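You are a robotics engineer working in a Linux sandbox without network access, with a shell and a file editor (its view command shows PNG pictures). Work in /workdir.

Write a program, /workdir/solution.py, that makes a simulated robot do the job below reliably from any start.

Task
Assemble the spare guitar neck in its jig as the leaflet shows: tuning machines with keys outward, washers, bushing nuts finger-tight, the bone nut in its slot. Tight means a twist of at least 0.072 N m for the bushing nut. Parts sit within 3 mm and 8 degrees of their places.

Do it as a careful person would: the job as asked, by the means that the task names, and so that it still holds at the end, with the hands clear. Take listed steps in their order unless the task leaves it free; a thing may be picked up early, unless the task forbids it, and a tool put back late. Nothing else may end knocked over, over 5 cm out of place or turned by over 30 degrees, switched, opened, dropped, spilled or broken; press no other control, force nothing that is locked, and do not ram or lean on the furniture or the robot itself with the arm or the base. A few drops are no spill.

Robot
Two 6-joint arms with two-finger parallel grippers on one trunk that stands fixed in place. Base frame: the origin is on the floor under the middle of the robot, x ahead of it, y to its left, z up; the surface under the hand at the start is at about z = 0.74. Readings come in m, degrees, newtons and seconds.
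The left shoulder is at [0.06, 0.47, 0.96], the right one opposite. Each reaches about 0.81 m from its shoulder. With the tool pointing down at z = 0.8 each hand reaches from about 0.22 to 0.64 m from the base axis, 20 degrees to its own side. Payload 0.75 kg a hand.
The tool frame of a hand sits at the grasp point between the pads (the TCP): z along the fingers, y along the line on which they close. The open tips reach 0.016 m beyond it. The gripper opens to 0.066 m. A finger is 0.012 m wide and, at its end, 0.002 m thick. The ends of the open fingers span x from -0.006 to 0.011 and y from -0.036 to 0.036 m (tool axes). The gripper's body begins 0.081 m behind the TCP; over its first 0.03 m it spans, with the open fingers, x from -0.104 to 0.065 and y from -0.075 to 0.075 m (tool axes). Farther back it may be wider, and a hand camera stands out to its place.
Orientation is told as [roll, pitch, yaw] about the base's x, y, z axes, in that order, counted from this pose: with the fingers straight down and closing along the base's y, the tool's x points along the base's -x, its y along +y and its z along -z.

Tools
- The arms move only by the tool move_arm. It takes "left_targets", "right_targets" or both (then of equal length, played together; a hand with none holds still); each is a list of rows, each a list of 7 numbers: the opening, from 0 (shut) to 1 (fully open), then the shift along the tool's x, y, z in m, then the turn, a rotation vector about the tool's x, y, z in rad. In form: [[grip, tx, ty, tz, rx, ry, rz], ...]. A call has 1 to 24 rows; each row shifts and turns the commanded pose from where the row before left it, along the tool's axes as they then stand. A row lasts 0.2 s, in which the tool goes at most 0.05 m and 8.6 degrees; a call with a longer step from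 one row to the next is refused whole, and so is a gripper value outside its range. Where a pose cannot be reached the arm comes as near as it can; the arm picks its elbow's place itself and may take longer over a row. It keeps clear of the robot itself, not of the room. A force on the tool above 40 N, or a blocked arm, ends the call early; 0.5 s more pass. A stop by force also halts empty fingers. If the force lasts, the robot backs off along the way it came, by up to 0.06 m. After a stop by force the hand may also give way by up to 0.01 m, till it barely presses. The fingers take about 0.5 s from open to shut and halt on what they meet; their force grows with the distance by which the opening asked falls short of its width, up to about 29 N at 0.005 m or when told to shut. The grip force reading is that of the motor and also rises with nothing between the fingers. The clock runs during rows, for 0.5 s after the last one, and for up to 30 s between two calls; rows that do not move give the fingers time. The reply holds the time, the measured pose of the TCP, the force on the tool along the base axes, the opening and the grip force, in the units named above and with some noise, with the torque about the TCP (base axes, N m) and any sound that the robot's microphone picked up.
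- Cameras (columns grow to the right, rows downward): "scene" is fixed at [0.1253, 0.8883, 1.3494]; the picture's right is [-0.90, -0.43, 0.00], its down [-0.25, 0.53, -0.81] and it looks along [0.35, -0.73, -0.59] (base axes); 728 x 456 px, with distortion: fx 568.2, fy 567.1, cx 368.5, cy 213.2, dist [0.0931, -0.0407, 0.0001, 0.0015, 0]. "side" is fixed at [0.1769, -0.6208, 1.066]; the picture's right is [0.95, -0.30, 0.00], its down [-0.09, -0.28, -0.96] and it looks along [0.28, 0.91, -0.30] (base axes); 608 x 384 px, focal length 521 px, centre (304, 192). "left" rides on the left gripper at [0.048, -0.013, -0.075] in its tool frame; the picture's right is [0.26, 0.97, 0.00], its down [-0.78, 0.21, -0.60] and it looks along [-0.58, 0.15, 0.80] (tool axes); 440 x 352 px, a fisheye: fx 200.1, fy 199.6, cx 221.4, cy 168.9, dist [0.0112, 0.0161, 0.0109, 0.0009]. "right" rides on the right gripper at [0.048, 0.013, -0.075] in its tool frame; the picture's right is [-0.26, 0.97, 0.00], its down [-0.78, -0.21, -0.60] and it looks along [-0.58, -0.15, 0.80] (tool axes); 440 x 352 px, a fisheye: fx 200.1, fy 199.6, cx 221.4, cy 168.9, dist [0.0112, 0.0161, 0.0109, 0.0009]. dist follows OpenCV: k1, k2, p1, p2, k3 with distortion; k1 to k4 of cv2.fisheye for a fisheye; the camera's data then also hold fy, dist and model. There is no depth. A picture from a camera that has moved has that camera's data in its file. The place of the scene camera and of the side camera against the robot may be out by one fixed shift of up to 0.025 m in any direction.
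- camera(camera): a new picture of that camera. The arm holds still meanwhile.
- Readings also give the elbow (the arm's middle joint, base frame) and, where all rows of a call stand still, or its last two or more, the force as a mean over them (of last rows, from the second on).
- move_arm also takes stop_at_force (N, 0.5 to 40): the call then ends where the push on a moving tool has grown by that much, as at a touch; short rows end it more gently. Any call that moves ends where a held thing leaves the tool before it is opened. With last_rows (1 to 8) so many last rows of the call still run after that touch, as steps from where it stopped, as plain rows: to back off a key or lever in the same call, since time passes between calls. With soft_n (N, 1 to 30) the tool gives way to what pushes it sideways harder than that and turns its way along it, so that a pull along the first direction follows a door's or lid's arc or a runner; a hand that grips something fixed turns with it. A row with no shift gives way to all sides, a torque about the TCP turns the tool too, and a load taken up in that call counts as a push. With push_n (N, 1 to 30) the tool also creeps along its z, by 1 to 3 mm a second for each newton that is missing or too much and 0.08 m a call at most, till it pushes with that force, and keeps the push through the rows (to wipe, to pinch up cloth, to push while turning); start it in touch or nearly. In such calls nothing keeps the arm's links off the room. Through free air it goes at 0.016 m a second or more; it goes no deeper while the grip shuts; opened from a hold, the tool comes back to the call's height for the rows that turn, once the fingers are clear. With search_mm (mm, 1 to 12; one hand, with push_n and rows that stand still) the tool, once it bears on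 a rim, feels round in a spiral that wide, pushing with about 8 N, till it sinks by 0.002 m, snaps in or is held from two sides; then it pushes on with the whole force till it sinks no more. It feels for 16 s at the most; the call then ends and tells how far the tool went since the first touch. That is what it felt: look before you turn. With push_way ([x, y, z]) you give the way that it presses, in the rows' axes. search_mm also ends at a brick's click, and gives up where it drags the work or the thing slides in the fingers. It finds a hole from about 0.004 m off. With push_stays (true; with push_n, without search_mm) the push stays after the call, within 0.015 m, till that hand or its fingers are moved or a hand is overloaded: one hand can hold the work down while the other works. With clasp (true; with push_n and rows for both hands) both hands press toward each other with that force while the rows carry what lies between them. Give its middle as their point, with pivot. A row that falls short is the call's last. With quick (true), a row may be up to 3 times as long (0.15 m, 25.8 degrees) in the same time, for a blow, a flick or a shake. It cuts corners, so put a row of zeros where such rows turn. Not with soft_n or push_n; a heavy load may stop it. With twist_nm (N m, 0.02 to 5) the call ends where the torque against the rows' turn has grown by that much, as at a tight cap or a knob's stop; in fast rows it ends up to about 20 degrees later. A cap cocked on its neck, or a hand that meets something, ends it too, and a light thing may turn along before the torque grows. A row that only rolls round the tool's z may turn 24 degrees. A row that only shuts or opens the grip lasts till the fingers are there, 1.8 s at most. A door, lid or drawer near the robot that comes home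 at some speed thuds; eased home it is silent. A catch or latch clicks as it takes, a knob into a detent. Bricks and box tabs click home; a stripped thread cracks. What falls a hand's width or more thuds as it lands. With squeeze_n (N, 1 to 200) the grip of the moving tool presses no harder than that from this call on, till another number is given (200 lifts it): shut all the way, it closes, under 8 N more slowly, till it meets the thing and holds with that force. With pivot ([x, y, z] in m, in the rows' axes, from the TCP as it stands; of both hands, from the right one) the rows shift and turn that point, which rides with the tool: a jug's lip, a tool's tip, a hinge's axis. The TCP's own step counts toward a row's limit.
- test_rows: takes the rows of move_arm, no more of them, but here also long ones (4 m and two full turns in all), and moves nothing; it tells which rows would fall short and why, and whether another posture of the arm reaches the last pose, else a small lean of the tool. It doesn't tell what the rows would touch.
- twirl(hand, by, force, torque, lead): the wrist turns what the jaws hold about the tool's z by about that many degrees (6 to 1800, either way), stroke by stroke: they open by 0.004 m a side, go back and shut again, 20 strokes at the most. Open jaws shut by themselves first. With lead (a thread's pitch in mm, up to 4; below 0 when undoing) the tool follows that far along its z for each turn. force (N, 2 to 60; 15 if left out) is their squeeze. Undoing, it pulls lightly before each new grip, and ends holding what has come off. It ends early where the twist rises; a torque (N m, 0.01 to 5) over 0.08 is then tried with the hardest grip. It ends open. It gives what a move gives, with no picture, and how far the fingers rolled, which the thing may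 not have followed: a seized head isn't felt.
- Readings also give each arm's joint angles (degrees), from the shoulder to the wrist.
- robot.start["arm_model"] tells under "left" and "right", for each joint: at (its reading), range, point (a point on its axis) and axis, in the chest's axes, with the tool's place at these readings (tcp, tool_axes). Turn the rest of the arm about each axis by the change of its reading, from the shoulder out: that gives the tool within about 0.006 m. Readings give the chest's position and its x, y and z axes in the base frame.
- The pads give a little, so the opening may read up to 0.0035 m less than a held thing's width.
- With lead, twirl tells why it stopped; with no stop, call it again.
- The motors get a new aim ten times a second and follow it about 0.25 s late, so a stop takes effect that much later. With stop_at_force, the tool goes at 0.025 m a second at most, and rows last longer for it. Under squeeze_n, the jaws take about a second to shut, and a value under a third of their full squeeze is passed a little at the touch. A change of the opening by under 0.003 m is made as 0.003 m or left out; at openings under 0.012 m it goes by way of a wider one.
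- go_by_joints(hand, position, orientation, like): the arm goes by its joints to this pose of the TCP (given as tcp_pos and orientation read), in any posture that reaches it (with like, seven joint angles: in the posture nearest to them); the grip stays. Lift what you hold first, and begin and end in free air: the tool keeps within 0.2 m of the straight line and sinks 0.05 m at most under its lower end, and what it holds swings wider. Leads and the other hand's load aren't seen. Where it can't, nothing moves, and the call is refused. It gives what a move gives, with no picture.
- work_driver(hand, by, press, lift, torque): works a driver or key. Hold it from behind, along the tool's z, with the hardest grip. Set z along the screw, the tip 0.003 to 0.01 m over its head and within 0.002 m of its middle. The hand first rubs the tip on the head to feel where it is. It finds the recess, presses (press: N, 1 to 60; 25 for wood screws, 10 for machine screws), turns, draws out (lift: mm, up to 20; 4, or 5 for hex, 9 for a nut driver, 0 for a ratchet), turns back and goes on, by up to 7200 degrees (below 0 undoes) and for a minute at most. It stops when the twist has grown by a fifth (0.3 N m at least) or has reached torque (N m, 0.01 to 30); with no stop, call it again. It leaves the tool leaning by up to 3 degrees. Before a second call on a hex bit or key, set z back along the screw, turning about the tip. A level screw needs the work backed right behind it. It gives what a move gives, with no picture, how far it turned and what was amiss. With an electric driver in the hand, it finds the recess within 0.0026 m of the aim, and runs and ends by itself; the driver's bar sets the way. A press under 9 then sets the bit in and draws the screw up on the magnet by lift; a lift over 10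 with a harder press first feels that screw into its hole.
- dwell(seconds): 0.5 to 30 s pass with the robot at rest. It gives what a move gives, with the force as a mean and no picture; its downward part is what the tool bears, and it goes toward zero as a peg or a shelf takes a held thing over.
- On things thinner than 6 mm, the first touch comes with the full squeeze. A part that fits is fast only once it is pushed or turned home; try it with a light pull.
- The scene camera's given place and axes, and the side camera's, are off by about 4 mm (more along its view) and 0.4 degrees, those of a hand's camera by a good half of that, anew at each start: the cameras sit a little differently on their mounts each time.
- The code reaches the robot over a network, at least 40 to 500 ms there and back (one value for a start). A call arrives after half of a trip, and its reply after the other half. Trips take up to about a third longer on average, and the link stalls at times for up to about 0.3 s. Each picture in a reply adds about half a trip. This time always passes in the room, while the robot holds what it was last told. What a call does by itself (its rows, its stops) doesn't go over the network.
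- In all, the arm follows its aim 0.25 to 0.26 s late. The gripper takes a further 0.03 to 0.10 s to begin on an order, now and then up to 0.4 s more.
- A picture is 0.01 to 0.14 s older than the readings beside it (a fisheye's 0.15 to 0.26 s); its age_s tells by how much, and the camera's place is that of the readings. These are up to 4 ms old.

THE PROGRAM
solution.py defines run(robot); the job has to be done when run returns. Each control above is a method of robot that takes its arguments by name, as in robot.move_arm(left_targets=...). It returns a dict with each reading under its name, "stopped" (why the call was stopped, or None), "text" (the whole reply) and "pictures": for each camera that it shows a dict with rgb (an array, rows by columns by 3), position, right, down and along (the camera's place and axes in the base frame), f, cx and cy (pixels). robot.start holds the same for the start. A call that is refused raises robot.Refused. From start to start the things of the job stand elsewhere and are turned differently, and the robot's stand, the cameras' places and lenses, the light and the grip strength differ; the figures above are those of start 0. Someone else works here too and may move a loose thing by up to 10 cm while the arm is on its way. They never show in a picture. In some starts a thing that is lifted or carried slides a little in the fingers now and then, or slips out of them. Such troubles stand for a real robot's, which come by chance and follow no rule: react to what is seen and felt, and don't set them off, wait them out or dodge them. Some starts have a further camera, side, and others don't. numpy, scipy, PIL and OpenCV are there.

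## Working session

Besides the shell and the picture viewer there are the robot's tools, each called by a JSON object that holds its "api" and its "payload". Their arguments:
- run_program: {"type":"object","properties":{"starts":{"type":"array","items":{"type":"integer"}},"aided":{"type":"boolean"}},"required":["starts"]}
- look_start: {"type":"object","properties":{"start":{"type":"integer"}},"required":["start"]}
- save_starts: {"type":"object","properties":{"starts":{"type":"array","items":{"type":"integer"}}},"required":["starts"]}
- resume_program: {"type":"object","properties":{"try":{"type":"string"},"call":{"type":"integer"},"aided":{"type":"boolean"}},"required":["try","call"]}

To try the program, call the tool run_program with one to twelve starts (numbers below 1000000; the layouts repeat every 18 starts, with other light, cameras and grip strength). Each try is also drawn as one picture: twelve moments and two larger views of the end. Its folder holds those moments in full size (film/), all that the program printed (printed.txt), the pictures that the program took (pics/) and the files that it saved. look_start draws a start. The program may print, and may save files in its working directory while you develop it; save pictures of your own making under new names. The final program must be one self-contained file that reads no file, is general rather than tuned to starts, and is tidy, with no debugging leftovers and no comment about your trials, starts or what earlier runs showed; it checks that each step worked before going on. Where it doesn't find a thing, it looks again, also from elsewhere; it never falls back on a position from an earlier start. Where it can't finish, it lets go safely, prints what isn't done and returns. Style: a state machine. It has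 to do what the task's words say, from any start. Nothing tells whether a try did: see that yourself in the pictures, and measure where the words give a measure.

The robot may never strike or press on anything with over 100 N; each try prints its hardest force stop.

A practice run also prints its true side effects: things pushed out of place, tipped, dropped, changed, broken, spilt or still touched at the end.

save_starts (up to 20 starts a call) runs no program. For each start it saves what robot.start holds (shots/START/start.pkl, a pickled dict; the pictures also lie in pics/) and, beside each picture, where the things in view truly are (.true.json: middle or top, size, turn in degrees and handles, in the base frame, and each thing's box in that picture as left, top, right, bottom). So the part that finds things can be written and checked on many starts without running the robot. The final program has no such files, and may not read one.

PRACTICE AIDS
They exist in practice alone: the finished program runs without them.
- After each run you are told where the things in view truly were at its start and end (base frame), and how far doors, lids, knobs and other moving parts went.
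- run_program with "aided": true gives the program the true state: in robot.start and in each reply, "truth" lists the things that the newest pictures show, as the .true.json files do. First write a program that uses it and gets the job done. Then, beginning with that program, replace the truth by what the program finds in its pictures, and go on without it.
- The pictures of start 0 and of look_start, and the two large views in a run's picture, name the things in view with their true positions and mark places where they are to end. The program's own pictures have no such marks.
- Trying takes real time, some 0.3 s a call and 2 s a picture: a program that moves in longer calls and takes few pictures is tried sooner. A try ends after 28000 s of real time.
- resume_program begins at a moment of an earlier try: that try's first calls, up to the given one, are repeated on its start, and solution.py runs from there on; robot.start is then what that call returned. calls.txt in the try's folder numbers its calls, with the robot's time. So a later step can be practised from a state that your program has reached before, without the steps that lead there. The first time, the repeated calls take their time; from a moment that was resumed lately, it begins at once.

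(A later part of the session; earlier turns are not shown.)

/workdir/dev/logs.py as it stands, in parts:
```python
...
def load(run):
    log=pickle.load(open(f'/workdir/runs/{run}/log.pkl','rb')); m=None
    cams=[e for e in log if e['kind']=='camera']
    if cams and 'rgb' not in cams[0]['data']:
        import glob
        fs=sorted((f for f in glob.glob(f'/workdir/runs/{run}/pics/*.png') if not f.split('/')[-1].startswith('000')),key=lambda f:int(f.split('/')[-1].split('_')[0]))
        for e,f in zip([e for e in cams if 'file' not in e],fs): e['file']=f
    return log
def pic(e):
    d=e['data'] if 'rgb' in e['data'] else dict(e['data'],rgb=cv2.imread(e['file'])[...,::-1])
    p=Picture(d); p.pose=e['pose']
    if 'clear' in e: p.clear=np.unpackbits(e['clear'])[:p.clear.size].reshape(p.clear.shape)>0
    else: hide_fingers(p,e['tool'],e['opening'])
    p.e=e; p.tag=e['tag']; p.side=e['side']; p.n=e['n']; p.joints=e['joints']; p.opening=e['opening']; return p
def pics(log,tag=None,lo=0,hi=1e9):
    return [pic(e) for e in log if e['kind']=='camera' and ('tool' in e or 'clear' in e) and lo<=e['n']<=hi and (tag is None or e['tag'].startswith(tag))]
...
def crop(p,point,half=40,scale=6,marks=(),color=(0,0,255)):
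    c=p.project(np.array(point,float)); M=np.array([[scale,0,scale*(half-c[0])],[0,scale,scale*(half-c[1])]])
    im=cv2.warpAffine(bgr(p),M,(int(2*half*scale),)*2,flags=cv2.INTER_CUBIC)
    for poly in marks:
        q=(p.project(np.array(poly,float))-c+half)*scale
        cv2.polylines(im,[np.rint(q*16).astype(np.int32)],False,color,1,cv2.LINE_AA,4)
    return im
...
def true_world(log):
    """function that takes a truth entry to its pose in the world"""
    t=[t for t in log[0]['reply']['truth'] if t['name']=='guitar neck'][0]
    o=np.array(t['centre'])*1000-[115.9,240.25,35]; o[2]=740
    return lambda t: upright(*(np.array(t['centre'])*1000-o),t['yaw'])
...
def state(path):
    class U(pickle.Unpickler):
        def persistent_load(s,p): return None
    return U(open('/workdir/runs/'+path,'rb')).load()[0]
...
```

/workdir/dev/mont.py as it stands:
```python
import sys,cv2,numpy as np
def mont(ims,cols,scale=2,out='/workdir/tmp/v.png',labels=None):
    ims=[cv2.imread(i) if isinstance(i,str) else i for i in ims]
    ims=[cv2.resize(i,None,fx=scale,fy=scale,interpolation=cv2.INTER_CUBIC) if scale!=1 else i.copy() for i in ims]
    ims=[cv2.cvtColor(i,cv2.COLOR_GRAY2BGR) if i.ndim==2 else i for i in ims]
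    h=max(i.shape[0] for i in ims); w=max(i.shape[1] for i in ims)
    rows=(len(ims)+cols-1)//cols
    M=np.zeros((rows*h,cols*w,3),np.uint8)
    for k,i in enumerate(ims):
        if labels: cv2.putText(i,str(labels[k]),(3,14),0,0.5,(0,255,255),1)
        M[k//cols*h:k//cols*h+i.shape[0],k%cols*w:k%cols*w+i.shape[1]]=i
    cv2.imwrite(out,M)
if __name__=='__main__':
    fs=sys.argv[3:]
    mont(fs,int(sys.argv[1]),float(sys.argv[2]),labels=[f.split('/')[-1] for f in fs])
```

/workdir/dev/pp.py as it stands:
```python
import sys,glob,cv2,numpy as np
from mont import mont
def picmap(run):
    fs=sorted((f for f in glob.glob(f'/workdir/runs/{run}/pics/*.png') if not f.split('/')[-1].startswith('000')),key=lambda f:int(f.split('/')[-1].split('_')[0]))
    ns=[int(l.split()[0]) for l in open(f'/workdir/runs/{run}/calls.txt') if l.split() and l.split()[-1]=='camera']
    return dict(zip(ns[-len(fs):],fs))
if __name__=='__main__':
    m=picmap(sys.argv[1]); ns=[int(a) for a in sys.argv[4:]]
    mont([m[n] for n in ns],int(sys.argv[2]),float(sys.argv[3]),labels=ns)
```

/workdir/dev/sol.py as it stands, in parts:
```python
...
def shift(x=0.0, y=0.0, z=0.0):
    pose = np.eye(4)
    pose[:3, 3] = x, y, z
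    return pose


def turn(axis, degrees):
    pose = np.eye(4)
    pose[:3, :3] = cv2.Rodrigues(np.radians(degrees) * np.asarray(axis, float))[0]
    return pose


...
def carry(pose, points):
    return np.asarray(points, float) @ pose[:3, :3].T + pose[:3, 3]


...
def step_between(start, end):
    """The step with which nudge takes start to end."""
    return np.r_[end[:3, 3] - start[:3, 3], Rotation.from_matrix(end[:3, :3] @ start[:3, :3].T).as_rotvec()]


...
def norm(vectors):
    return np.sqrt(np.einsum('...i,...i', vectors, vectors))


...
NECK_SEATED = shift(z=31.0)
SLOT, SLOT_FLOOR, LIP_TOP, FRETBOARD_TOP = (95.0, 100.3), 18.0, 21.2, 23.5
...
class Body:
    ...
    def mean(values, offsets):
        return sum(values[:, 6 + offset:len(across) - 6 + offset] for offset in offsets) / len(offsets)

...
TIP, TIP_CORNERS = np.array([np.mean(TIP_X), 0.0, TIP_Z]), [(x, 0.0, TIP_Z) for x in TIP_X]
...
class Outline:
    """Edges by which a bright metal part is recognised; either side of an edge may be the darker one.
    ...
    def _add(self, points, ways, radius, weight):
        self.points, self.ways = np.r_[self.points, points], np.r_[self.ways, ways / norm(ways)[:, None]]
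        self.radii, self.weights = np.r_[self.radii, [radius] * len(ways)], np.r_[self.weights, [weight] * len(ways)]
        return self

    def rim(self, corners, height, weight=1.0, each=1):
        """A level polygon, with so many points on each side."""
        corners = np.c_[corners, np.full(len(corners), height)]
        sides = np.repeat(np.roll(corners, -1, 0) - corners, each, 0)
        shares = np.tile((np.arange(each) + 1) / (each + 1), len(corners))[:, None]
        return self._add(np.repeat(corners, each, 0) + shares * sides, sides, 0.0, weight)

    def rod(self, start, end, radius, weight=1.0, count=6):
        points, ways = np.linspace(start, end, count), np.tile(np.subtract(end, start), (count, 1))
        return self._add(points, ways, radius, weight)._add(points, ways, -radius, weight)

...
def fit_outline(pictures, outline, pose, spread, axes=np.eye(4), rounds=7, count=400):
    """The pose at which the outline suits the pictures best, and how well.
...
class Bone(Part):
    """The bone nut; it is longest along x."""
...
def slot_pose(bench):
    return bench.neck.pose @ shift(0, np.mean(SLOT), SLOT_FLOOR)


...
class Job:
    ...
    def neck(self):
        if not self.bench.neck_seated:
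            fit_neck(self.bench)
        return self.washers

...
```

```bash
cd /workdir; cat exp/hooks.py; for s in 38 39 43 45 49 50 51 59 109; do echo == $s; sed -n '/fetch bone nut/,$p' runs/059_start$s/debug.txt | grep -v "state\|sight bone nut \[.*0\.   *-\?0\.  " | cut -c1-110; done
```

```text
# ---- development hooks (not part of the final program)
import pickle, traceback
LOG=[]; TAG=['']
np.set_printoptions(precision=2,suppress=True,linewidth=200)
def _slim(r): return {k:v for k,v in r.items() if k not in('text','pictures','arm_model')}
class Spy:
    def __init__(s,robot): s._r=robot; s.start=robot.start; s.Refused=robot.Refused; s.n=0; s.upto=0; s.origin=None; s.clock=0; s.truth=robot.start.get('truth'); LOG.append(dict(kind='start',reply={k:v for k,v in robot.start.items() if k not in('text','pictures')}))
    def __getattr__(s,name):
        f=getattr(s._r,name)
        def call(**kw):
            if s.n<s.upto:
                e=s.old[s.n+1]; assert e['kind']==name,(s.n,name,e['kind']); r=dict(e['reply'],text=e.get('text') or '')
                if name=='camera': r['pictures']={kw['camera']:dict(e['data'],rgb=cv2.imread(e['file'])[...,::-1])}
            else: r=f(**kw)
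            s.n+=1; s.clock=r.get('clock',s.clock); s.truth=r.get('truth') or s.truth
            e=dict(kind=name,n=s.n,args=kw,reply=_slim(r),tag=TAG[0],clock=s.clock)
            if name=='camera' and s.n<=s.upto: e['file']=s.old[s.n]['file']
            if name=='camera': e['data']={k:v for k,v in r['pictures'][kw['camera']].items() if k!='rgb'}
            elif r.get('stopped') or set(kw)&{'push_n','search_mm','twist_nm'} or name not in('move_arm','go_by_joints') or 'sound' in r.get('text',''): e['text']=r.get('text')
            LOG.append(e); return r
        return call
_pic=Arm.picture
def _picture(self):
    p=_pic(self); LOG[-1].update(side=self.side,joints=self.joints,opening=self.opening,pose=p.pose); p.entry=LOG[-1]; return p
Arm.picture=_picture
_absorb=Calibration.absorb_edges
def _absorb2(self,p,bodies):
    r=_absorb(self,p,bodies); p.entry.update(pose=p.pose,tool=self.tool(p.side,p.joints)); return r
Calibration.absorb_edges=_absorb2
_send=Arm.send
def _send2(self,rows,**kw):
    try: _send(self,rows,**kw)
    finally: LOG[-1].update(side=self.side,command=self.command,joints=self.joints,ways=self.ways.copy(),pose=self.pose)
Arm.send=_send2
_anchor=Arm.anchor
def _anchor2(self,c):
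    _anchor(self,c); LOG[-1].update(side=self.side,command=self.command,joints=self.joints,ways=self.ways.copy(),pose=self.pose)
Arm.anchor=_anchor2
def save_log(): pickle.dump(LOG,open('log.pkl','wb'))
def note(**kw): LOG.append(dict(kind='note',tag=TAG[0],**kw))
_real_run=globals().get('run')
def run(robot):
    try: (globals().get('experiment') or _real_run)(Spy(robot))
    except BaseException as e: print('CRASH',repr(e),[(f.name,f.lineno) for f in traceback.extract_tb(e.__traceback__)])
    finally: save_log()

import sys as _sys, types as _types, io as _io
def _register():
    m=_types.ModuleType('sol'); m.__dict__.update(globals()); _sys.modules['sol']=m
    for v in list(globals().values()):
        if isinstance(v,type) and v.__module__ in(__name__,'builtins') and v.__name__ in globals() and v not in(int,float,str):
            try: v.__module__='sol'
            except TypeError: pass
def checkpoint(robot,state,name=''):
    _register()
    class P(pickle.Pickler):
        def persistent_id(s,o): return 'robot' if o is robot else None
    with open('state_%d.pkl'%robot.n,'wb') as f: P(f).dump((state,robot.n,robot.origin))
    print('== checkpoint',name,'call',robot.n,'t=%.0f'%robot.clock)
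def restore(robot,path):
    _register()
    class U(pickle.Unpickler):
        def persistent_load(s,p): return robot
    state,robot.n,robot.origin=U(open(path,'rb')).load(); return state
def true_things(robot,name):
    if robot.origin is None:
        t=[t for t in robot.start['truth'] if t['name']=='guitar neck'][0]
        robot.origin=np.round((np.array(t['centre'])*1000-[633,215,0])/50)*50+[517.1,-25.25,0]; robot.origin[2]=740
    return [dict(t,pose=upright(*(np.array(t['centre'])*1000-robot.origin),t['yaw'])) for t in robot.truth if t['name']==name]
def debug(*a):
    t=' '.join(str(np.round(x,1) if isinstance(x,(np.ndarray,float)) and a[0]!='sight' else x) for x in a)
    n=next((e['n'] for e in LOG[::-1] if 'n' in e),0)
    with open('debug.txt','a') as f: f.write('%d %s\n'%(n,t))

_last=[None]
def milestone(job):
    robot=job.bench.robot; key=(len(job.left_to_do()),job.state and job.state.__name__,job.troubles)
    TAG[0]=str(key[1])
    if key!=_last[0] and job.state and robot.n!=getattr(job,'_n',None):
        job._n=robot.n; _register()
        class P(pickle.Pickler):
            def persistent_id(s,o): return 'robot' if o is robot else None
        with open('state_%d.pkl'%robot.n,'wb') as f: P(f).dump((job,robot.n,robot.origin))
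        save_log(); debug('== state',key,'t=%.0f'%robot.clock)
    _last[0]=key
    if STOP and STOP(job): job.state=None
STOP=None
def replay(robot,run,upto):
    """The job of a run at its last saved state before a call; the calls up to that one are answered from the log."""
    import glob
    d='/workdir/runs/'+run; log=pickle.load(open(d+'/log.pkl','rb'))
    fs=sorted((f for f in glob.glob(d+'/pics/*.png') if not f.split('/')[-1].startswith('000')),key=lambda f:int(f.split('/')[-1].split('_')[0]))
    for e,f in zip([e for e in log if e['kind']=='camera' and 'file' not in e],fs): e['file']=f
    robot.old={e['n']:e for e in log if 'n' in e}; robot.upto=upto
    n=max(k for k in (int(f.split('_')[-1][:-4]) for f in glob.glob(d+'/state_*.pkl')) if k<=upto)
    return restore(robot,d+'/state_%d.pkl'%n)
def ticket():
    import os
    k=0
    while True:
        try: os.mkdir('/workdir/tmp/tickets/%d'%k); return k
        except FileExistsError: k+=1
class Done(BaseException): pass
== 38
1086 fetch bone nut [-135.4  -77.9   15.3] 0 None left 24 None
1101 landed [0.3 0.  0.1]
1102 picked [ 0.6 -1.5 -0.3] 40.8
1104 in hand [ 0.2 -0.6  0.7 -0.  -0.  -0. ] 69 75
1106 in hand [ 0.4  0.1 -0.1 -0.   0.  -0. ] 75 75
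1122 bone landed [-0.2 -4.2  4.2]
1123 bone pushed [-0.1  0.6  3.8]
1124 bone down [0.5 0.3 1.7]
1131 sight bone nut [-0.4 -0.4  0.1 -1.6 -0.6 -0.2] 1.31
1131 bone [ 0.1 -0.4  0.2] 1.7 -0.2
== 39
1139 fetch bone nut [-135.   -77.8   15.3] 0 None left 24 None
1148 landed [-0.5  0.1 -0.5]
1149 picked [-0.2  0.4 -0.5] 40.9
1151 in hand [ 0.1 -0.3  0.3  0.  -0.   0. ] 46 74
1153 in hand [-0.2  0.4 -0.5  0.  -0.  -0. ] 44 44
1163 bone landed [-0.1 -4.4  3.6]
1164 bone pushed [-1.4  0.9  2.4]
1165 bone down [-0.7 -0.3  0.1]
1172 sight bone nut [ 0.7 -0.3 -0.5  0.7 -0.3  0.3] 1.47
1172 bone [-0.  -0.3 -0.5] 0.8 0.3
== 43
1264 fetch bone nut [-135.2  -77.9   15.3] 0 None left 24 None
1278 landed [ 0.1  0.5 -0.1]
1279 picked [-0.1 -0.2 -0.2] 40.9
1281 in hand [ 0.5 -0.2  0.3 -0.   0.  -0. ] 43 43
1283 in hand [ 0.6  0.1 -0.1  0.   0.  -0. ] 79 79
1293 bone landed [-0.2 -4.6  4.1]
1294 bone pushed [-1.7  0.7  2.8]
1295 bone down [0.3 0.1 1.6]
1302 sight bone nut [-1.1 -0.5  0.6 -1.2 -0.8 -0. ] 1.16
1302 bone [-0.8 -0.5  0.6] 1.5 -0.0
== 45
1118 fetch bone nut [-134.9  -77.7   15.3] 0 None left 24 None
1120 fetch bone nut [-135.5  -81.6   16.4] 0 None left 24 None
1122 fetch bone nut [-134.1  -77.7   15.5] 0 None left 24 None
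1130 landed [-0.   0.2 -1.3]
1131 picked [-0.1  0.7 -1.1] 40.9
1133 in hand [-0.1 -0.3  0.4 -0.   0.   0. ] 60 60
1135 in hand [ 0.2 -0.1  0.1  0.  -0.  -0. ] 80 80
1147 bone landed [ 0.2 -4.1  3.9]
1148 bone pushed [-0.1 -0.3  4. ]
1149 bone down [-0.2 -0.6  2. ]
1151 in hand [ 0.1  0.  -0.   0.   0.   0. ] 82 83
1161 bone landed [ 0.6 -4.2  3.8]
1162 bone pushed [-1.7 -0.2  3.7]
1164 bone down [-0.4 -0.9  0.6]
1170 sight bone nut [-0.5 -0.4  0.3 -1.   0.2  0.3] 1.34
1170 bone [-1.2 -0.4  0.3] 1.0 0.3
== 49
1412 fetch bone nut [-134.1  -77.8   15.3] 0 None right 12 None
1420 landed [-0.2 -0.4 -0.5]
1421 picked [-0.4  0.2 -0.5] 40.9
1423 in hand [-0.   0.1  0.  -0.  -0.  -0. ] 86 86
1426 in hand [-0.3  0.   0.  -0.   0.  -0. ] 130 130
1436 bone landed [ 0.5 -3.4  5. ]
1438 in hand [ 0.2 -0.1 -0.1  0.  -0.  -0. ] 131 131
1448 bone landed [ 0.8 -4.7  4.8]
1450 in hand [ 0.1 -0.  -0.  -0.   0.  -0. ] 136 136
1466 bone landed [ 0.9 -6.2  4.7]
1468 in hand [ 0. -0. -0. -0. -0.  0.] 132 132
1484 bone landed [ 0.3 -7.6  4.9]
1486 in hand [-0.1  0.   0.   0.   0.  -0. ] 130 130
1502 bone landed [ 0.9 -8.3  4.8]
1503 TROUBLE bone Trouble('the bone nut does not go into its slot')
1508 in hand [ 0.1  0.   0.  -0.  -0.   0. ] 106 106
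1512 put down [-64.   92.1   0.3] 0 [1.9 0.1 0.3]
1514 fetch bone nut [-64.1  92.1   0. ] 0 None right 16 None
1530 landed [ 0.6 -0.6  0.1]
1531 picked [ 1.8 -1.7  0. ] 40.9
1533 in hand [ 0.   0.7  0.7  0.  -0.  -0. ] 141 141
1536 in hand [-0.2  0.   0.  -0.  -0.  -0. ] 130 130
1546 bone landed [ 0.7 -3.2  4.5]
1547 bone pushed [ 1.7 -0.6  1. ]
1548 bone down [ 2.2 -0.7  1. ]
1549 bone centred [-1.8 -1.1  1. ]
1550 bone centred [-1.9 -0.9  1. ]
1551 bone centred [-1.4 -0.9  1.1]
1552 bone centred [-0.8 -0.8  1.1]
1558 sight bone nut [ 0.  -0.3  1.7  4.  -0.8 -0.5] 1.46
1558 bone [-0.4 -0.3  1.7] 4.1 -0.6
== 50
1294 fetch bone nut [-135.   -77.7   15.3] 0 None left 28 None
1303 landed [0.1 0.5 1.1]
1304 picked [ 1.  -1.9  0.8] 40.8
1306 in hand [ 0.7 -0.4  0.5 -0.   0.   0. ] 81 81
1308 in hand [-0.  0. -0. -0. -0.  0.] 102 102
1318 bone landed [-0.1 -4.4  4. ]
1319 bone pushed [-0.7  0.1  2.3]
1320 bone down [-1.1 -0.   0.4]
1321 bone centred [ 0.4 -0.5  4.5]
1327 sight bone nut [-1.2 -0.3 -0.   0.2 -0.7 -0.1] 1.11
1327 bone [-0.6 -0.3  0. ] 0.7 -0.1
== 51
1226 fetch bone nut [-135.3  -78.    15.3] 0 None left 24 None
1241 landed [-0.6  0.4 -0.7]
1242 picked [-0.9 -0.6 -0.2] 41.0
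1244 in hand [ 0.5 -0.5  0.6  0.   0.  -0. ] 81 81
1246 in hand [ 0.4  0.  -0.   0.   0.  -0. ] 89 89
1250 bone landed [ 0.  -4.4  3.8]
1251 bone pushed [-1.  -0.1  3.3]
1252 bone down [ 0.  -0.1  1.5]
1258 sight bone nut [-1.2  0.2 -0.4 -2.1 -1.4  0.3] 1.29
1258 bone [-1.2  0.2 -0.4] 2.6 0.3
== 59
1202 fetch bone nut [-135.3  -77.6   15.3] 0 None right 0 None
1210 landed [ 0.1  0.3 -0.2]
1211 picked [ 0.2  0.1 -0.1] 41.0
1213 in hand [-0.1  0.2  0.1 -0.  -0.   0. ] 66 66
1215 in hand [ 0.  -0.1 -0.1 -0.  -0.   0. ] 107 107
1225 bone landed [ 0.7 -3.1  3.7]
1226 bone pushed [ 2.  -0.1  1.5]
1227 bone down [1.8 0.  1.6]
1228 bone centred [-1.1 -0.   1.6]
1229 bone centred [-0.1 -0.   1.1]
1235 sight bone nut [-0.2  0.   1.1  2.7 -0.5 -0.4] 1.67
1235 bone [-0.2  0.   1.1] 2.7 -0.4
== 109
1493 fetch bone nut [-135.3  -77.9   15.3] 0 None left 24 None
1508 landed [-0.  -0.4  0.3]
1509 picked [ 1.  -0.4 -0.1] 40.9
1511 in hand [ 0.3 -0.4  0.5  0.   0.   0. ] 45 45
1513 in hand [ 0.6  0.1 -0.1  0.  -0.  -0. ] 68 68
1517 bone landed [-0.1 -4.5  3.9]
1518 bone pushed [-3.2  0.   2.8]
1519 bone down [-1.1  0.   0.1]
1520 bone centred [ 1.1 -0.1  4.5]
1521 bone centred [ 0.5 -0.1  3.5]
1528 sight bone nut [-0.7 -0.1  0.4 -0.1 -0.6 -0.3] 1.36
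1528 bone [-0.3 -0.1  0.4] 0.7 -0.3
```

```bash
cd /workdir; cat > tmp/b46.py <<'E'
from logs import *
import sys
for run,lo in ((a.split(':')[0],int(a.split(':')[1])) for a in sys.argv[1:]):
    log=load(run); W=true_world(log); print(run)
    for e in log:
        if e.get('n',-1)>=lo and e['kind']=='camera':
            t=[t for t in e['reply'].get('truth') or [] if 'bone' in t['name']]
            n=[t for t in e['reply'].get('truth') or [] if t['name']=='guitar neck']
            print(e['n'],e['side'],carry(e['tool'],TIP).round(1),[(W(x)[:3,3].round(1),x['yaw'],x.get('size')) for x in t])
E
dev/py tmp/b46.py 059_start46:1466 059_start49:1500 059_start59:1210
```

```text
059_start46
1468 left [-135.7  -83.1   63. ] [(array([-133.1,  -77.8,   20. ]), -90.0, [0.005, 0.042, 0.01])]
1470 left [-131.6  -79.7   35.7] [(array([-133.1,  -77.8,   20. ]), -90.0, [0.005, 0.042, 0.01])]
1477 left [-133.1  -80.9   38.8] [(array([-133.1,  -77.8,   37. ]), -90.0, [0.005, 0.042, 0.01])]
1479 left [-1.3 90.9 73. ] [(array([-1.1, 94.2, 72. ]), -86.0, [0.005, 0.042, 0.01])]
1489 left [ 1.  94.2 87.4] [(array([-0.1, 97.2, 55. ]), -90.0, [0.005, 0.042, 0.01])]
1491 left [ 10.7 110.5  91.3] [(array([-0.1, 97.2, 55. ]), -90.0, [0.005, 0.042, 0.01])]
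1495 left [-3.4 96.2 95.1] [(array([-0.1, 97.2, 55. ]), -90.0, [0.005, 0.042, 0.01])]
1497 left [ 0.3 96.6 70.4] [(array([-0.1, 97.2, 55. ]), -90.0, [0.005, 0.042, 0.01])]
1504 left [-0.9 97.  60. ] [(array([-1.1, 99.2, 59. ]), -90.0, [0.005, 0.042, 0.01])]
1506 left [-1.6 96.  62.5] [(array([-1.1, 98.2, 62. ]), -89.0, [0.005, 0.042, 0.01])]
1524 left [ 0.  95.6 89. ] [(array([-0.1, 98.2, 57. ]), -90.0, [0.005, 0.042, 0.01])]
1526 left [ 11.2 109.4  90.8] [(array([-0.1, 98.2, 57. ]), -90.0, [0.005, 0.042, 0.01])]
1530 left [-2.5 97.4 97. ] [(array([-0.1, 98.2, 57. ]), -90.0, [0.005, 0.042, 0.01])]
1532 left [ 2.6 96.1 97.5] [(array([-0.1, 98.2, 57. ]), -90.0, [0.005, 0.042, 0.01])]
1534 left [ 2.7 97.1 72.6] [(array([-0.1, 98.2, 57. ]), -90.0, [0.005, 0.042, 0.01])]
1541 left [ 2.4 95.6 73.5] [(array([ 1.9, 97.2, 73. ]), -90.0, [0.005, 0.042, 0.01])]
1543 left [-0.  88.9 73.9] [(array([-0.1, 90.2, 73. ]), -88.0, [0.005, 0.042, 0.01])]
1556 left [ 0.6 90.1 93. ] [(array([ 0.9, 83.2, 47. ]), -162.0, [0.005, 0.042, 0.01])]
1558 left [ 11.1 109.4  90.7] [(array([ 0.9, 83.2, 47. ]), -162.0, [0.005, 0.042, 0.01])]
059_start49
1508 right [-66.   91.3  20.2] [(array([-66.1,  91.2,  19. ]), -170.0, [0.005, 0.042, 0.01])]
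1516 right [-62.8  92.6  47. ] [(array([-64.1,  92.2,   5. ]), -173.0, [0.005, 0.042, 0.01])]
1518 right [-62.3  89.9  21.2] [(array([-64.1,  92.2,   5. ]), -173.0, [0.005, 0.042, 0.01])]
1533 right [-59.4  93.6  23.9] [(array([-61.1,  93.2,  23. ]), -173.0, [0.005, 0.042, 0.01])]
1536 right [-0.7 97.6 73.1] [(array([-1.1, 95.2, 71. ]), -87.0, [0.005, 0.042, 0.01])]
1556 right [  0.1 100.1  87.5] [(array([-0.1, 97.2, 55. ]), -90.0, [0.005, 0.042, 0.01])]
1558 right [ 18.1 100.8  87.7] [(array([-0.1, 97.2, 55. ]), -90.0, [0.005, 0.042, 0.01])]
059_start59
1213 right [-133.3  -76.4   35.7] [(array([-133.1,  -75.8,   35. ]), -90.0, [0.005, 0.042, 0.01])]
1215 right [ 0.5 93.5 72. ] [(array([-0.1, 94.2, 72. ]), -87.0, [0.005, 0.042, 0.01])]
1233 right [ 1.6 98.6 86.7] [(array([-0.1, 97.2, 55. ]), -90.0, [0.005, 0.042, 0.01])]
1235 right [ 20.3 100.3  86.6] [(array([-0.1, 97.2, 55. ]), -90.0, [0.005, 0.042, 0.01])]
```

```bash
cd /workdir; cat > tmp/b2.py <<'E'
from logs import *
ims=[]
for run,ns in (('059_start46',(1489,1491,1497,1504,1506,1543)),('059_start59',(1213,1233,1235))):
    log=load(run); W=true_world(log)
    for p in pics(log,None,min(ns),max(ns)):
        if p.n in ns:
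            t=[t for t in p.e['reply']['truth'] if 'bone' in t['name']][0]
            pose=W(t)@turn(Z,90)@shift(z=-5)
            ims.append(crop(p,carry(pose,(0,0,5)),55,5))
mont(ims,3,1.0)
E
dev/py tmp/b2.py
```

```text
(no output)
```

View /workdir/tmp/v.png

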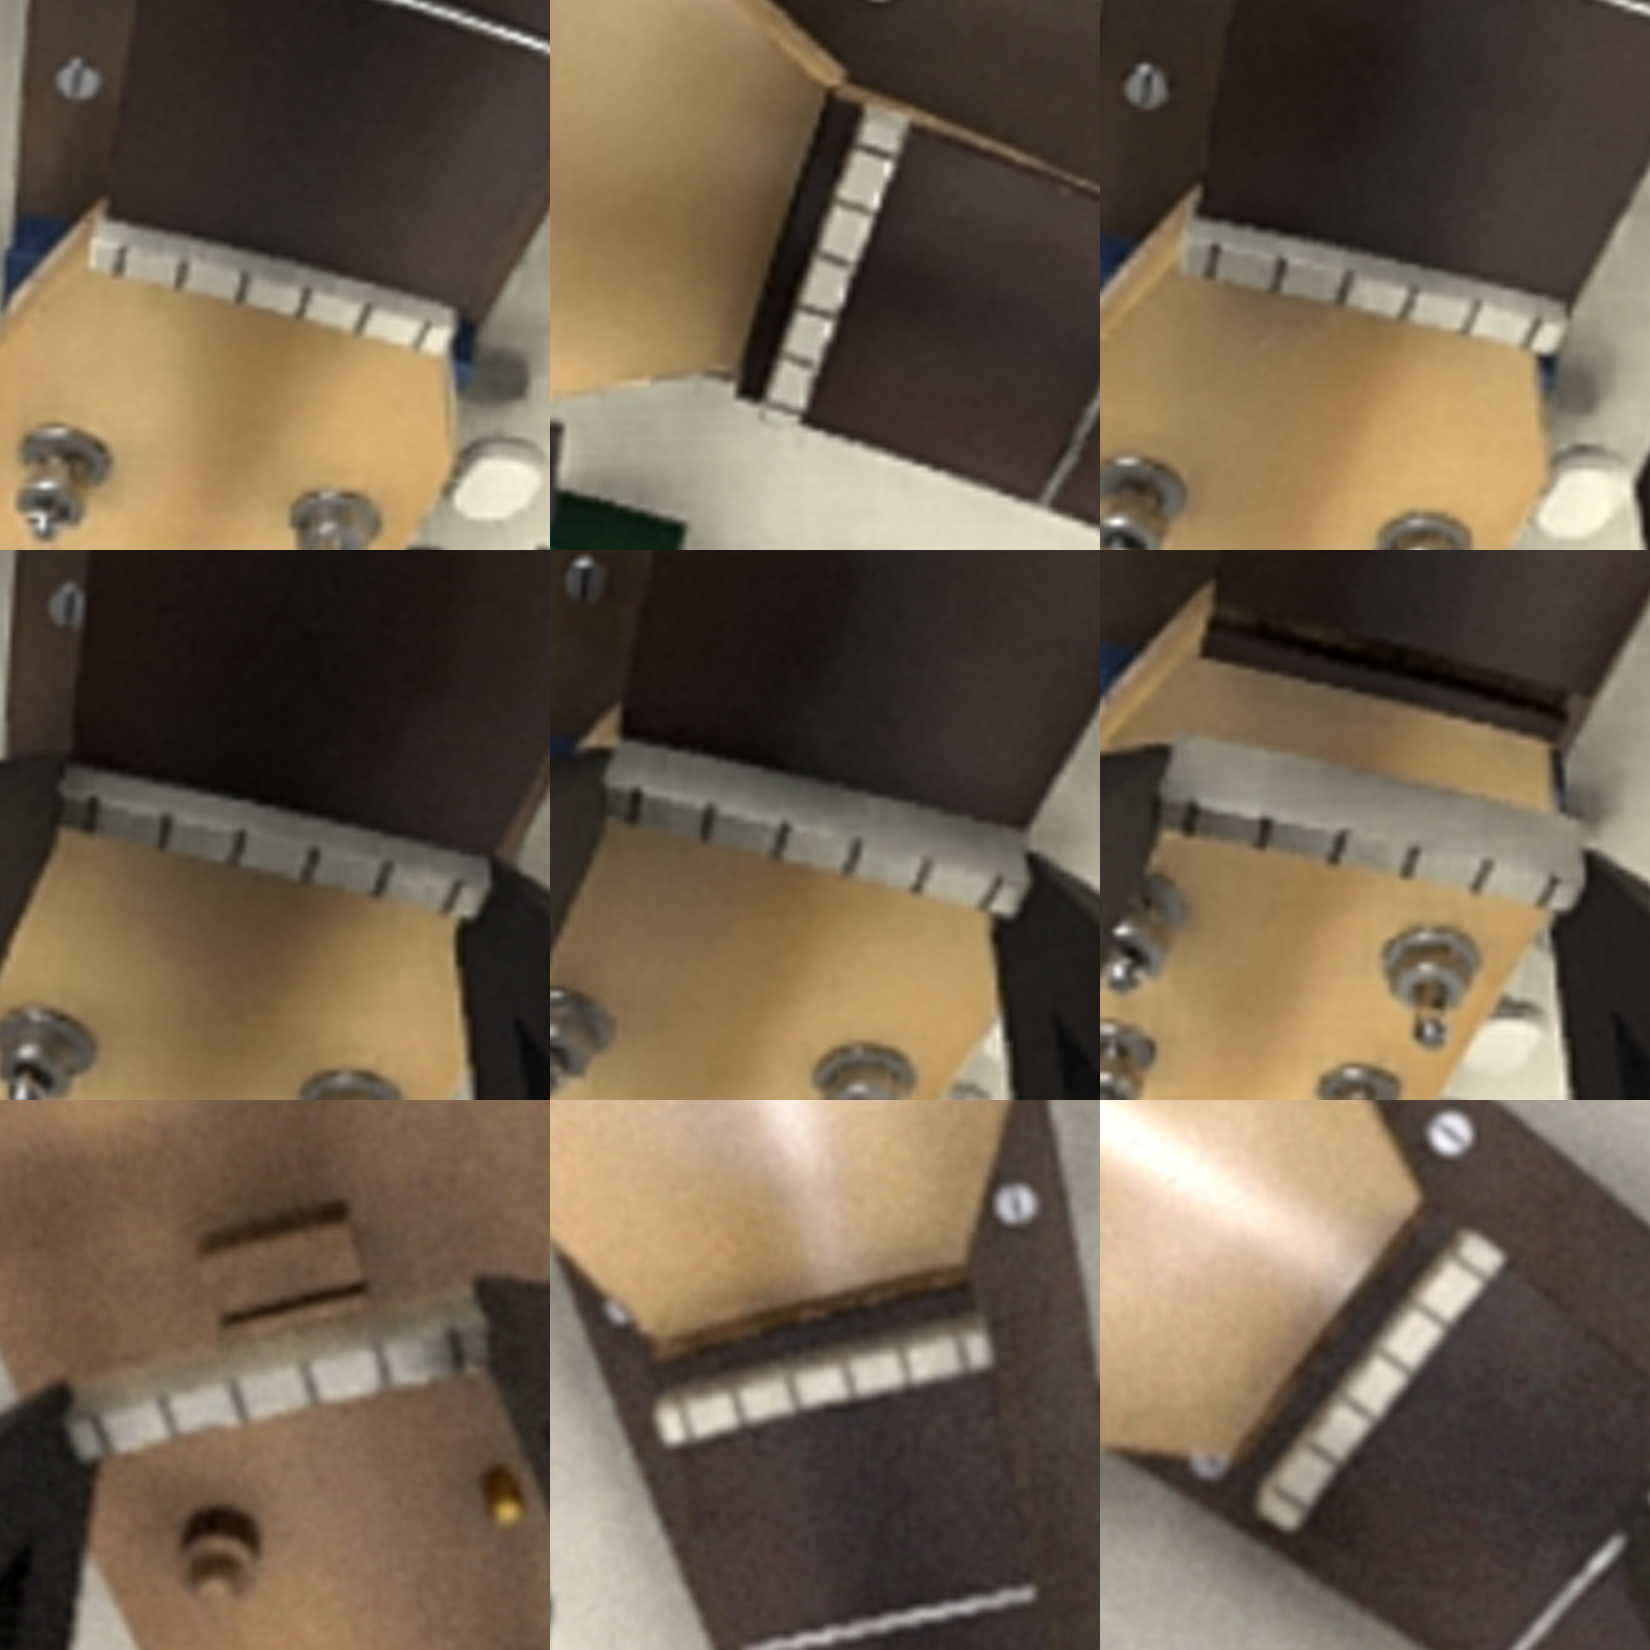

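```bash
cd /workdir; cat > tmp/b3.py <<'E'
from logs import *
import glob,pickle
S=[]
for run in sorted(glob.glob('/workdir/runs/059_start*')+glob.glob('/workdir/runs/05[0-7]_start*')):
    run=run.split('/')[-1]
    try: log=load(run); W=true_world(log)
    except Exception as e: continue
    for e in log:
        if e['kind']=='camera' and e['tag']=='bone' and 'tool' in e and e['reply'].get('truth'):
            t=[t for t in e['reply']['truth'] if 'bone' in t['name']]
            if t:
                pose=W(t[0])@turn(Z,90)@shift(z=-5.0)
                if norm(pose[:3,3]-carry(e['tool'],TIP))<70: S.append((run,e['n'],pic(e),pose,e['opening']))
print(len(S))
for s in S: s[2].e={}
pickle.dump(S,open('/workdir/tmp/bones.pkl','wb'))
E
dev/py tmp/b3.py; cat > tmp/b4.py <<'E'
from logs import *
S=pickle.load(open('/workdir/tmp/bones.pkl','rb'))
sol_=Bone.SOLIDS
def make(pitch=7.2,H=9.3,r=0.35,w=1.0,each=8,wb=0.5):
    o=Outline(*sol_).rim(sol_[0].outline,H,each=each).rim(sol_[0].outline,0,wb,each=each)
    for k in np.arange(-2.5,3): o.rod((k*pitch,-1.8,H),(k*pitch,1.8,H),r,w,3)
    return o
for pitch in (7.0,7.2,7.4):
  for r in (0.3,0.5):
    o=make(pitch,r=r); print(pitch,r,np.mean([fit_outline([p],o,pose,(1,1,1,0,0,1),rounds=4,count=150)[1] for _,_,p,pose,_ in S[::4]]))
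E
dev/py tmp/b4.py
```

```text
102
7.0 0.3 0.8189206527796229
7.0 0.5 0.8514537334358697
7.2 0.3 0.8151403513466129
7.2 0.5 0.8280520735110278
7.4 0.3 0.780980317461254
7.4 0.5 0.7721262073279784
```

```bash
cd /workdir; cat > tmp/b4.py <<'E'
from logs import *
S=pickle.load(open('/workdir/tmp/bones.pkl','rb'))
sol_=Bone.SOLIDS
def make(pitch=7.05,H=9.3,r=0.5,w=1.0,each=8,wb=0.5,n=3,wt=1,cap=np.inf):
    o=Outline(*sol_,cap=cap)
    for y in (-2.5,2.5):
        xs=np.arange(-2,3)*pitch
        for dx in (-1.5,1.5):
            for h,ww in ((H,wt),(0,wb)):
                o._add(np.c_[xs+dx,np.full(5,y),np.full(5,h)],np.tile(X,(5,1)),0.0,ww)
    for x in (-21,21):
        o._add(np.c_[np.full(3,x),(-1.5,0,1.5),np.full(3,H)],np.tile(Y,(3,1)),0.0,1)
    for k in np.arange(-2.5,3): o.rod((k*pitch,-1.5,H),(k*pitch,1.5,H),r,w,n)
    return o
def plain(pitch=7.05,H=9.3,r=0.5,w=1.0,n=3,each=8):
    o=Outline(*sol_).rim(sol_[0].outline,H,each=each).rim(sol_[0].outline,0,.5,each=each)
    for k in np.arange(-2.5,3): o.rod((k*pitch,-1.5,H),(k*pitch,1.5,H),r,w,n)
    return o
def test(name,o):
    E=[];sc=[]
    for run,n,p,pose,op in S:
        if run=='059_start46' and n>1550: continue
        held=abs(op-41)<2
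        ray=pose[:3,3]-p.eye; ray/=norm(ray)
        start=shift(*np.random.default_rng(n).normal(0,0.7,3))@pose
        f,s=fit_outline([p],o,start,(1.5,1.5,0.3,0,0,1.5),rounds=5,count=200)
        d=(f-pose)[:3,3]; d=d-ray*(d@ray); E.append(np.r_[pose[:3,:3].T@d,held]); sc.append(s)
    E=np.array(E)
    print(name,'score %.2f min %.2f'%(np.mean(sc),np.min(sc)),'mean',E[:,:3].mean(0),'rms',np.sqrt((E[:,:3]**2).mean(0)),'n>2',(abs(E[:,0])>2).sum(),(norm(E[:,1:3])>2).sum(),'held',(norm(E[E[:,3]>0,1:3])>2).sum(),flush=True)
test('old',Bone.OUTLINE)
test('plain',plain()); test('plain w.5',plain(w=.5)); test('plain w.3',plain(w=.3))
test('new',make()); test('new w.5',make(w=.5));test('new w.3',make(w=.3)); test('new w.5 H10',make(w=.5,H=9.8)); test('new w.5 wb1',make(w=.5,wb=1))
E
dev/py tmp/b4.py
```

```text
old score 1.19 min 0.62 mean [-0.12  0.02 -0.15] rms [1.31 0.49 0.38] n>2 11 1 held 1
plain score 1.00 min 0.38 mean [ 0.03 -0.03 -0.12] rms [0.48 0.52 0.38] n>2 1 1 held 0
plain w.5 score 1.03 min 0.43 mean [ 0.04 -0.03 -0.1 ] rms [0.5  0.51 0.37] n>2 0 1 held 0
plain w.3 score 1.06 min 0.48 mean [ 0.01 -0.02 -0.1 ] rms [0.67 0.5  0.38] n>2 2 1 held 0
new score 1.14 min 0.52 mean [ 0.01 -0.05 -0.1 ] rms [0.44 0.51 0.36] n>2 1 1 held 0
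new w.5 score 1.21 min 0.58 mean [-0.   -0.07 -0.07] rms [0.45 0.5  0.36] n>2 1 1 held 0
new w.3 score 1.26 min 0.53 mean [-0.02 -0.05 -0.08] rms [0.45 0.4  0.28] n>2 1 0 held 0
new w.5 H10 score 1.19 min 0.58 mean [-0.06  0.01 -0.25] rms [0.47 0.58 0.43] n>2 1 1 held 0
new w.5 wb1 score 1.20 min 0.60 mean [-0.02 -0.09 -0.03] rms [0.46 0.51 0.36] n>2 1 1 held 0
```

```bash
cd /workdir; cat > tmp/n1.py <<'E'
from logs import *
import glob
for s in (38,39,43,45,46,49,50,51,59,109):
    run='059_start%d'%s
    ns=sorted(int(f.split('_')[-1][:-4]) for f in glob.glob('/workdir/runs/%s/state_*.pkl'%run))
    j=state('%s/state_%d.pkl'%(run,ns[-1])); b=j.bench
    st=step_between(NECK_SEATED,b.neck.pose); k=60+12
    print(s,st[:3],np.degrees(st[3:]),'slot',(slot_pose(b)-NECK_SEATED@shift(0,np.mean(SLOT),SLOT_FLOOR))[:3,3],'sd',np.sqrt(np.diag(b.calibration.covariance)[k:k+3]))
E
dev/py tmp/n1.py; grep -h "neck heights" runs/059_start*/debug.txt;  dev/py tmp/b46.py 059_start49:1412 | head -12
```

```text
38 [-0.28  0.07  0.38] [-0.02  0.38 -0.24] slot [0.24 0.07 0.34] sd [0.08 0.11 0.07]
39 [-0.62 -0.19  0.39] [-0.02  0.36  0.01] slot [-0.53 -0.18  0.35] sd [0.06 0.08 0.07]
43 [-0.56  0.03  0.29] [-0.02  0.25 -0.18] slot [-0.18  0.03  0.26] sd [0.07 0.08 0.07]
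45 [-0.51  0.17  0.51] [-0.04  0.41  0.02] slot [-0.41  0.19  0.43] sd [0.08 0.1  0.07]
46 [-0.43 -0.1   0.6 ] [-0.04  0.35 -0.23] slot [ 0.07 -0.09  0.52] sd [0.05 0.09 0.06]
49 [-0.19  0.31  0.21] [-0.01  0.33 -0.06] slot [0.02 0.32 0.21] sd [0.05 0.07 0.06]
50 [-0.63  0.03  0.36] [ 0.03  0.17 -0.05] slot [-0.5   0.03  0.4 ] sd [0.08 0.09 0.07]
51 [-0.9   0.13  0.69] [-0.06  0.48 -0.25] slot [-0.33  0.15  0.58] sd [0.07 0.09 0.07]
59 [ 0.04 -0.24  0.38] [ 0.    0.28 -0.17] slot [ 0.41 -0.25  0.39] sd [0.06 0.08 0.07]
109 [-0.86 -0.23  0.51] [-0.06  0.37 -0.13] slot [-0.53 -0.22  0.41] sd [0.06 0.07 0.06]
508 neck heights [1.2 4.2]
574 neck heights [0.8 1.2]
580 neck heights [0.8 1.2]
562 neck heights [1.4 1.5]
540 neck heights [0.9 1.3]
647 neck heights [0.2 1. ]
561 neck heights [0.7 1.3]
484 neck heights [1.4 1.1]
429 neck heights [1.2 0.9]
470 neck heights [1.1 1.2]
505 neck heights [1.  0.5]
059_start49
1414 right [-134.1  -75.1   61.7] [(array([-134.1,  -77.8,   20. ]), -90.0, [0.005, 0.042, 0.01])]
1416 right [-136.9  -77.    36.4] [(array([-134.1,  -77.8,   20. ]), -90.0, [0.005, 0.042, 0.01])]
1423 right [-133.9  -77.4   35.5] [(array([-134.1,  -77.8,   34. ]), -90.0, [0.005, 0.042, 0.01])]
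1426 right [ 0.5 94.8 72.8] [(array([-0.1, 94.2, 72. ]), -86.0, [0.005, 0.042, 0.01])]
1438 right [-0.5 94.4 73. ] [(array([-1.1, 94.2, 72. ]), -86.0, [0.005, 0.042, 0.01])]
1450 right [-1.  93.4 72.8] [(array([-1.1, 93.2, 72. ]), -87.0, [0.005, 0.042, 0.01])]
1468 right [-0.6 92.9 72.7] [(array([-1.1, 92.2, 72. ]), -87.0, [0.005, 0.042, 0.01])]
1486 right [ 0.3 90.7 72.7] [(array([-0.1, 90.2, 72. ]), -87.0, [0.005, 0.042, 0.01])]
1508 right [-66.   91.3  20.2] [(array([-66.1,  91.2,  19. ]), -170.0, [0.005, 0.042, 0.01])]
1516 right [-62.8  92.6  47. ] [(array([-64.1,  92.2,   5. ]), -173.0, [0.005, 0.042, 0.01])]
1518 right [-62.3  89.9  21.2] [(array([-64.1,  92.2,   5. ]), -173.0, [0.005, 0.042, 0.01])]
```

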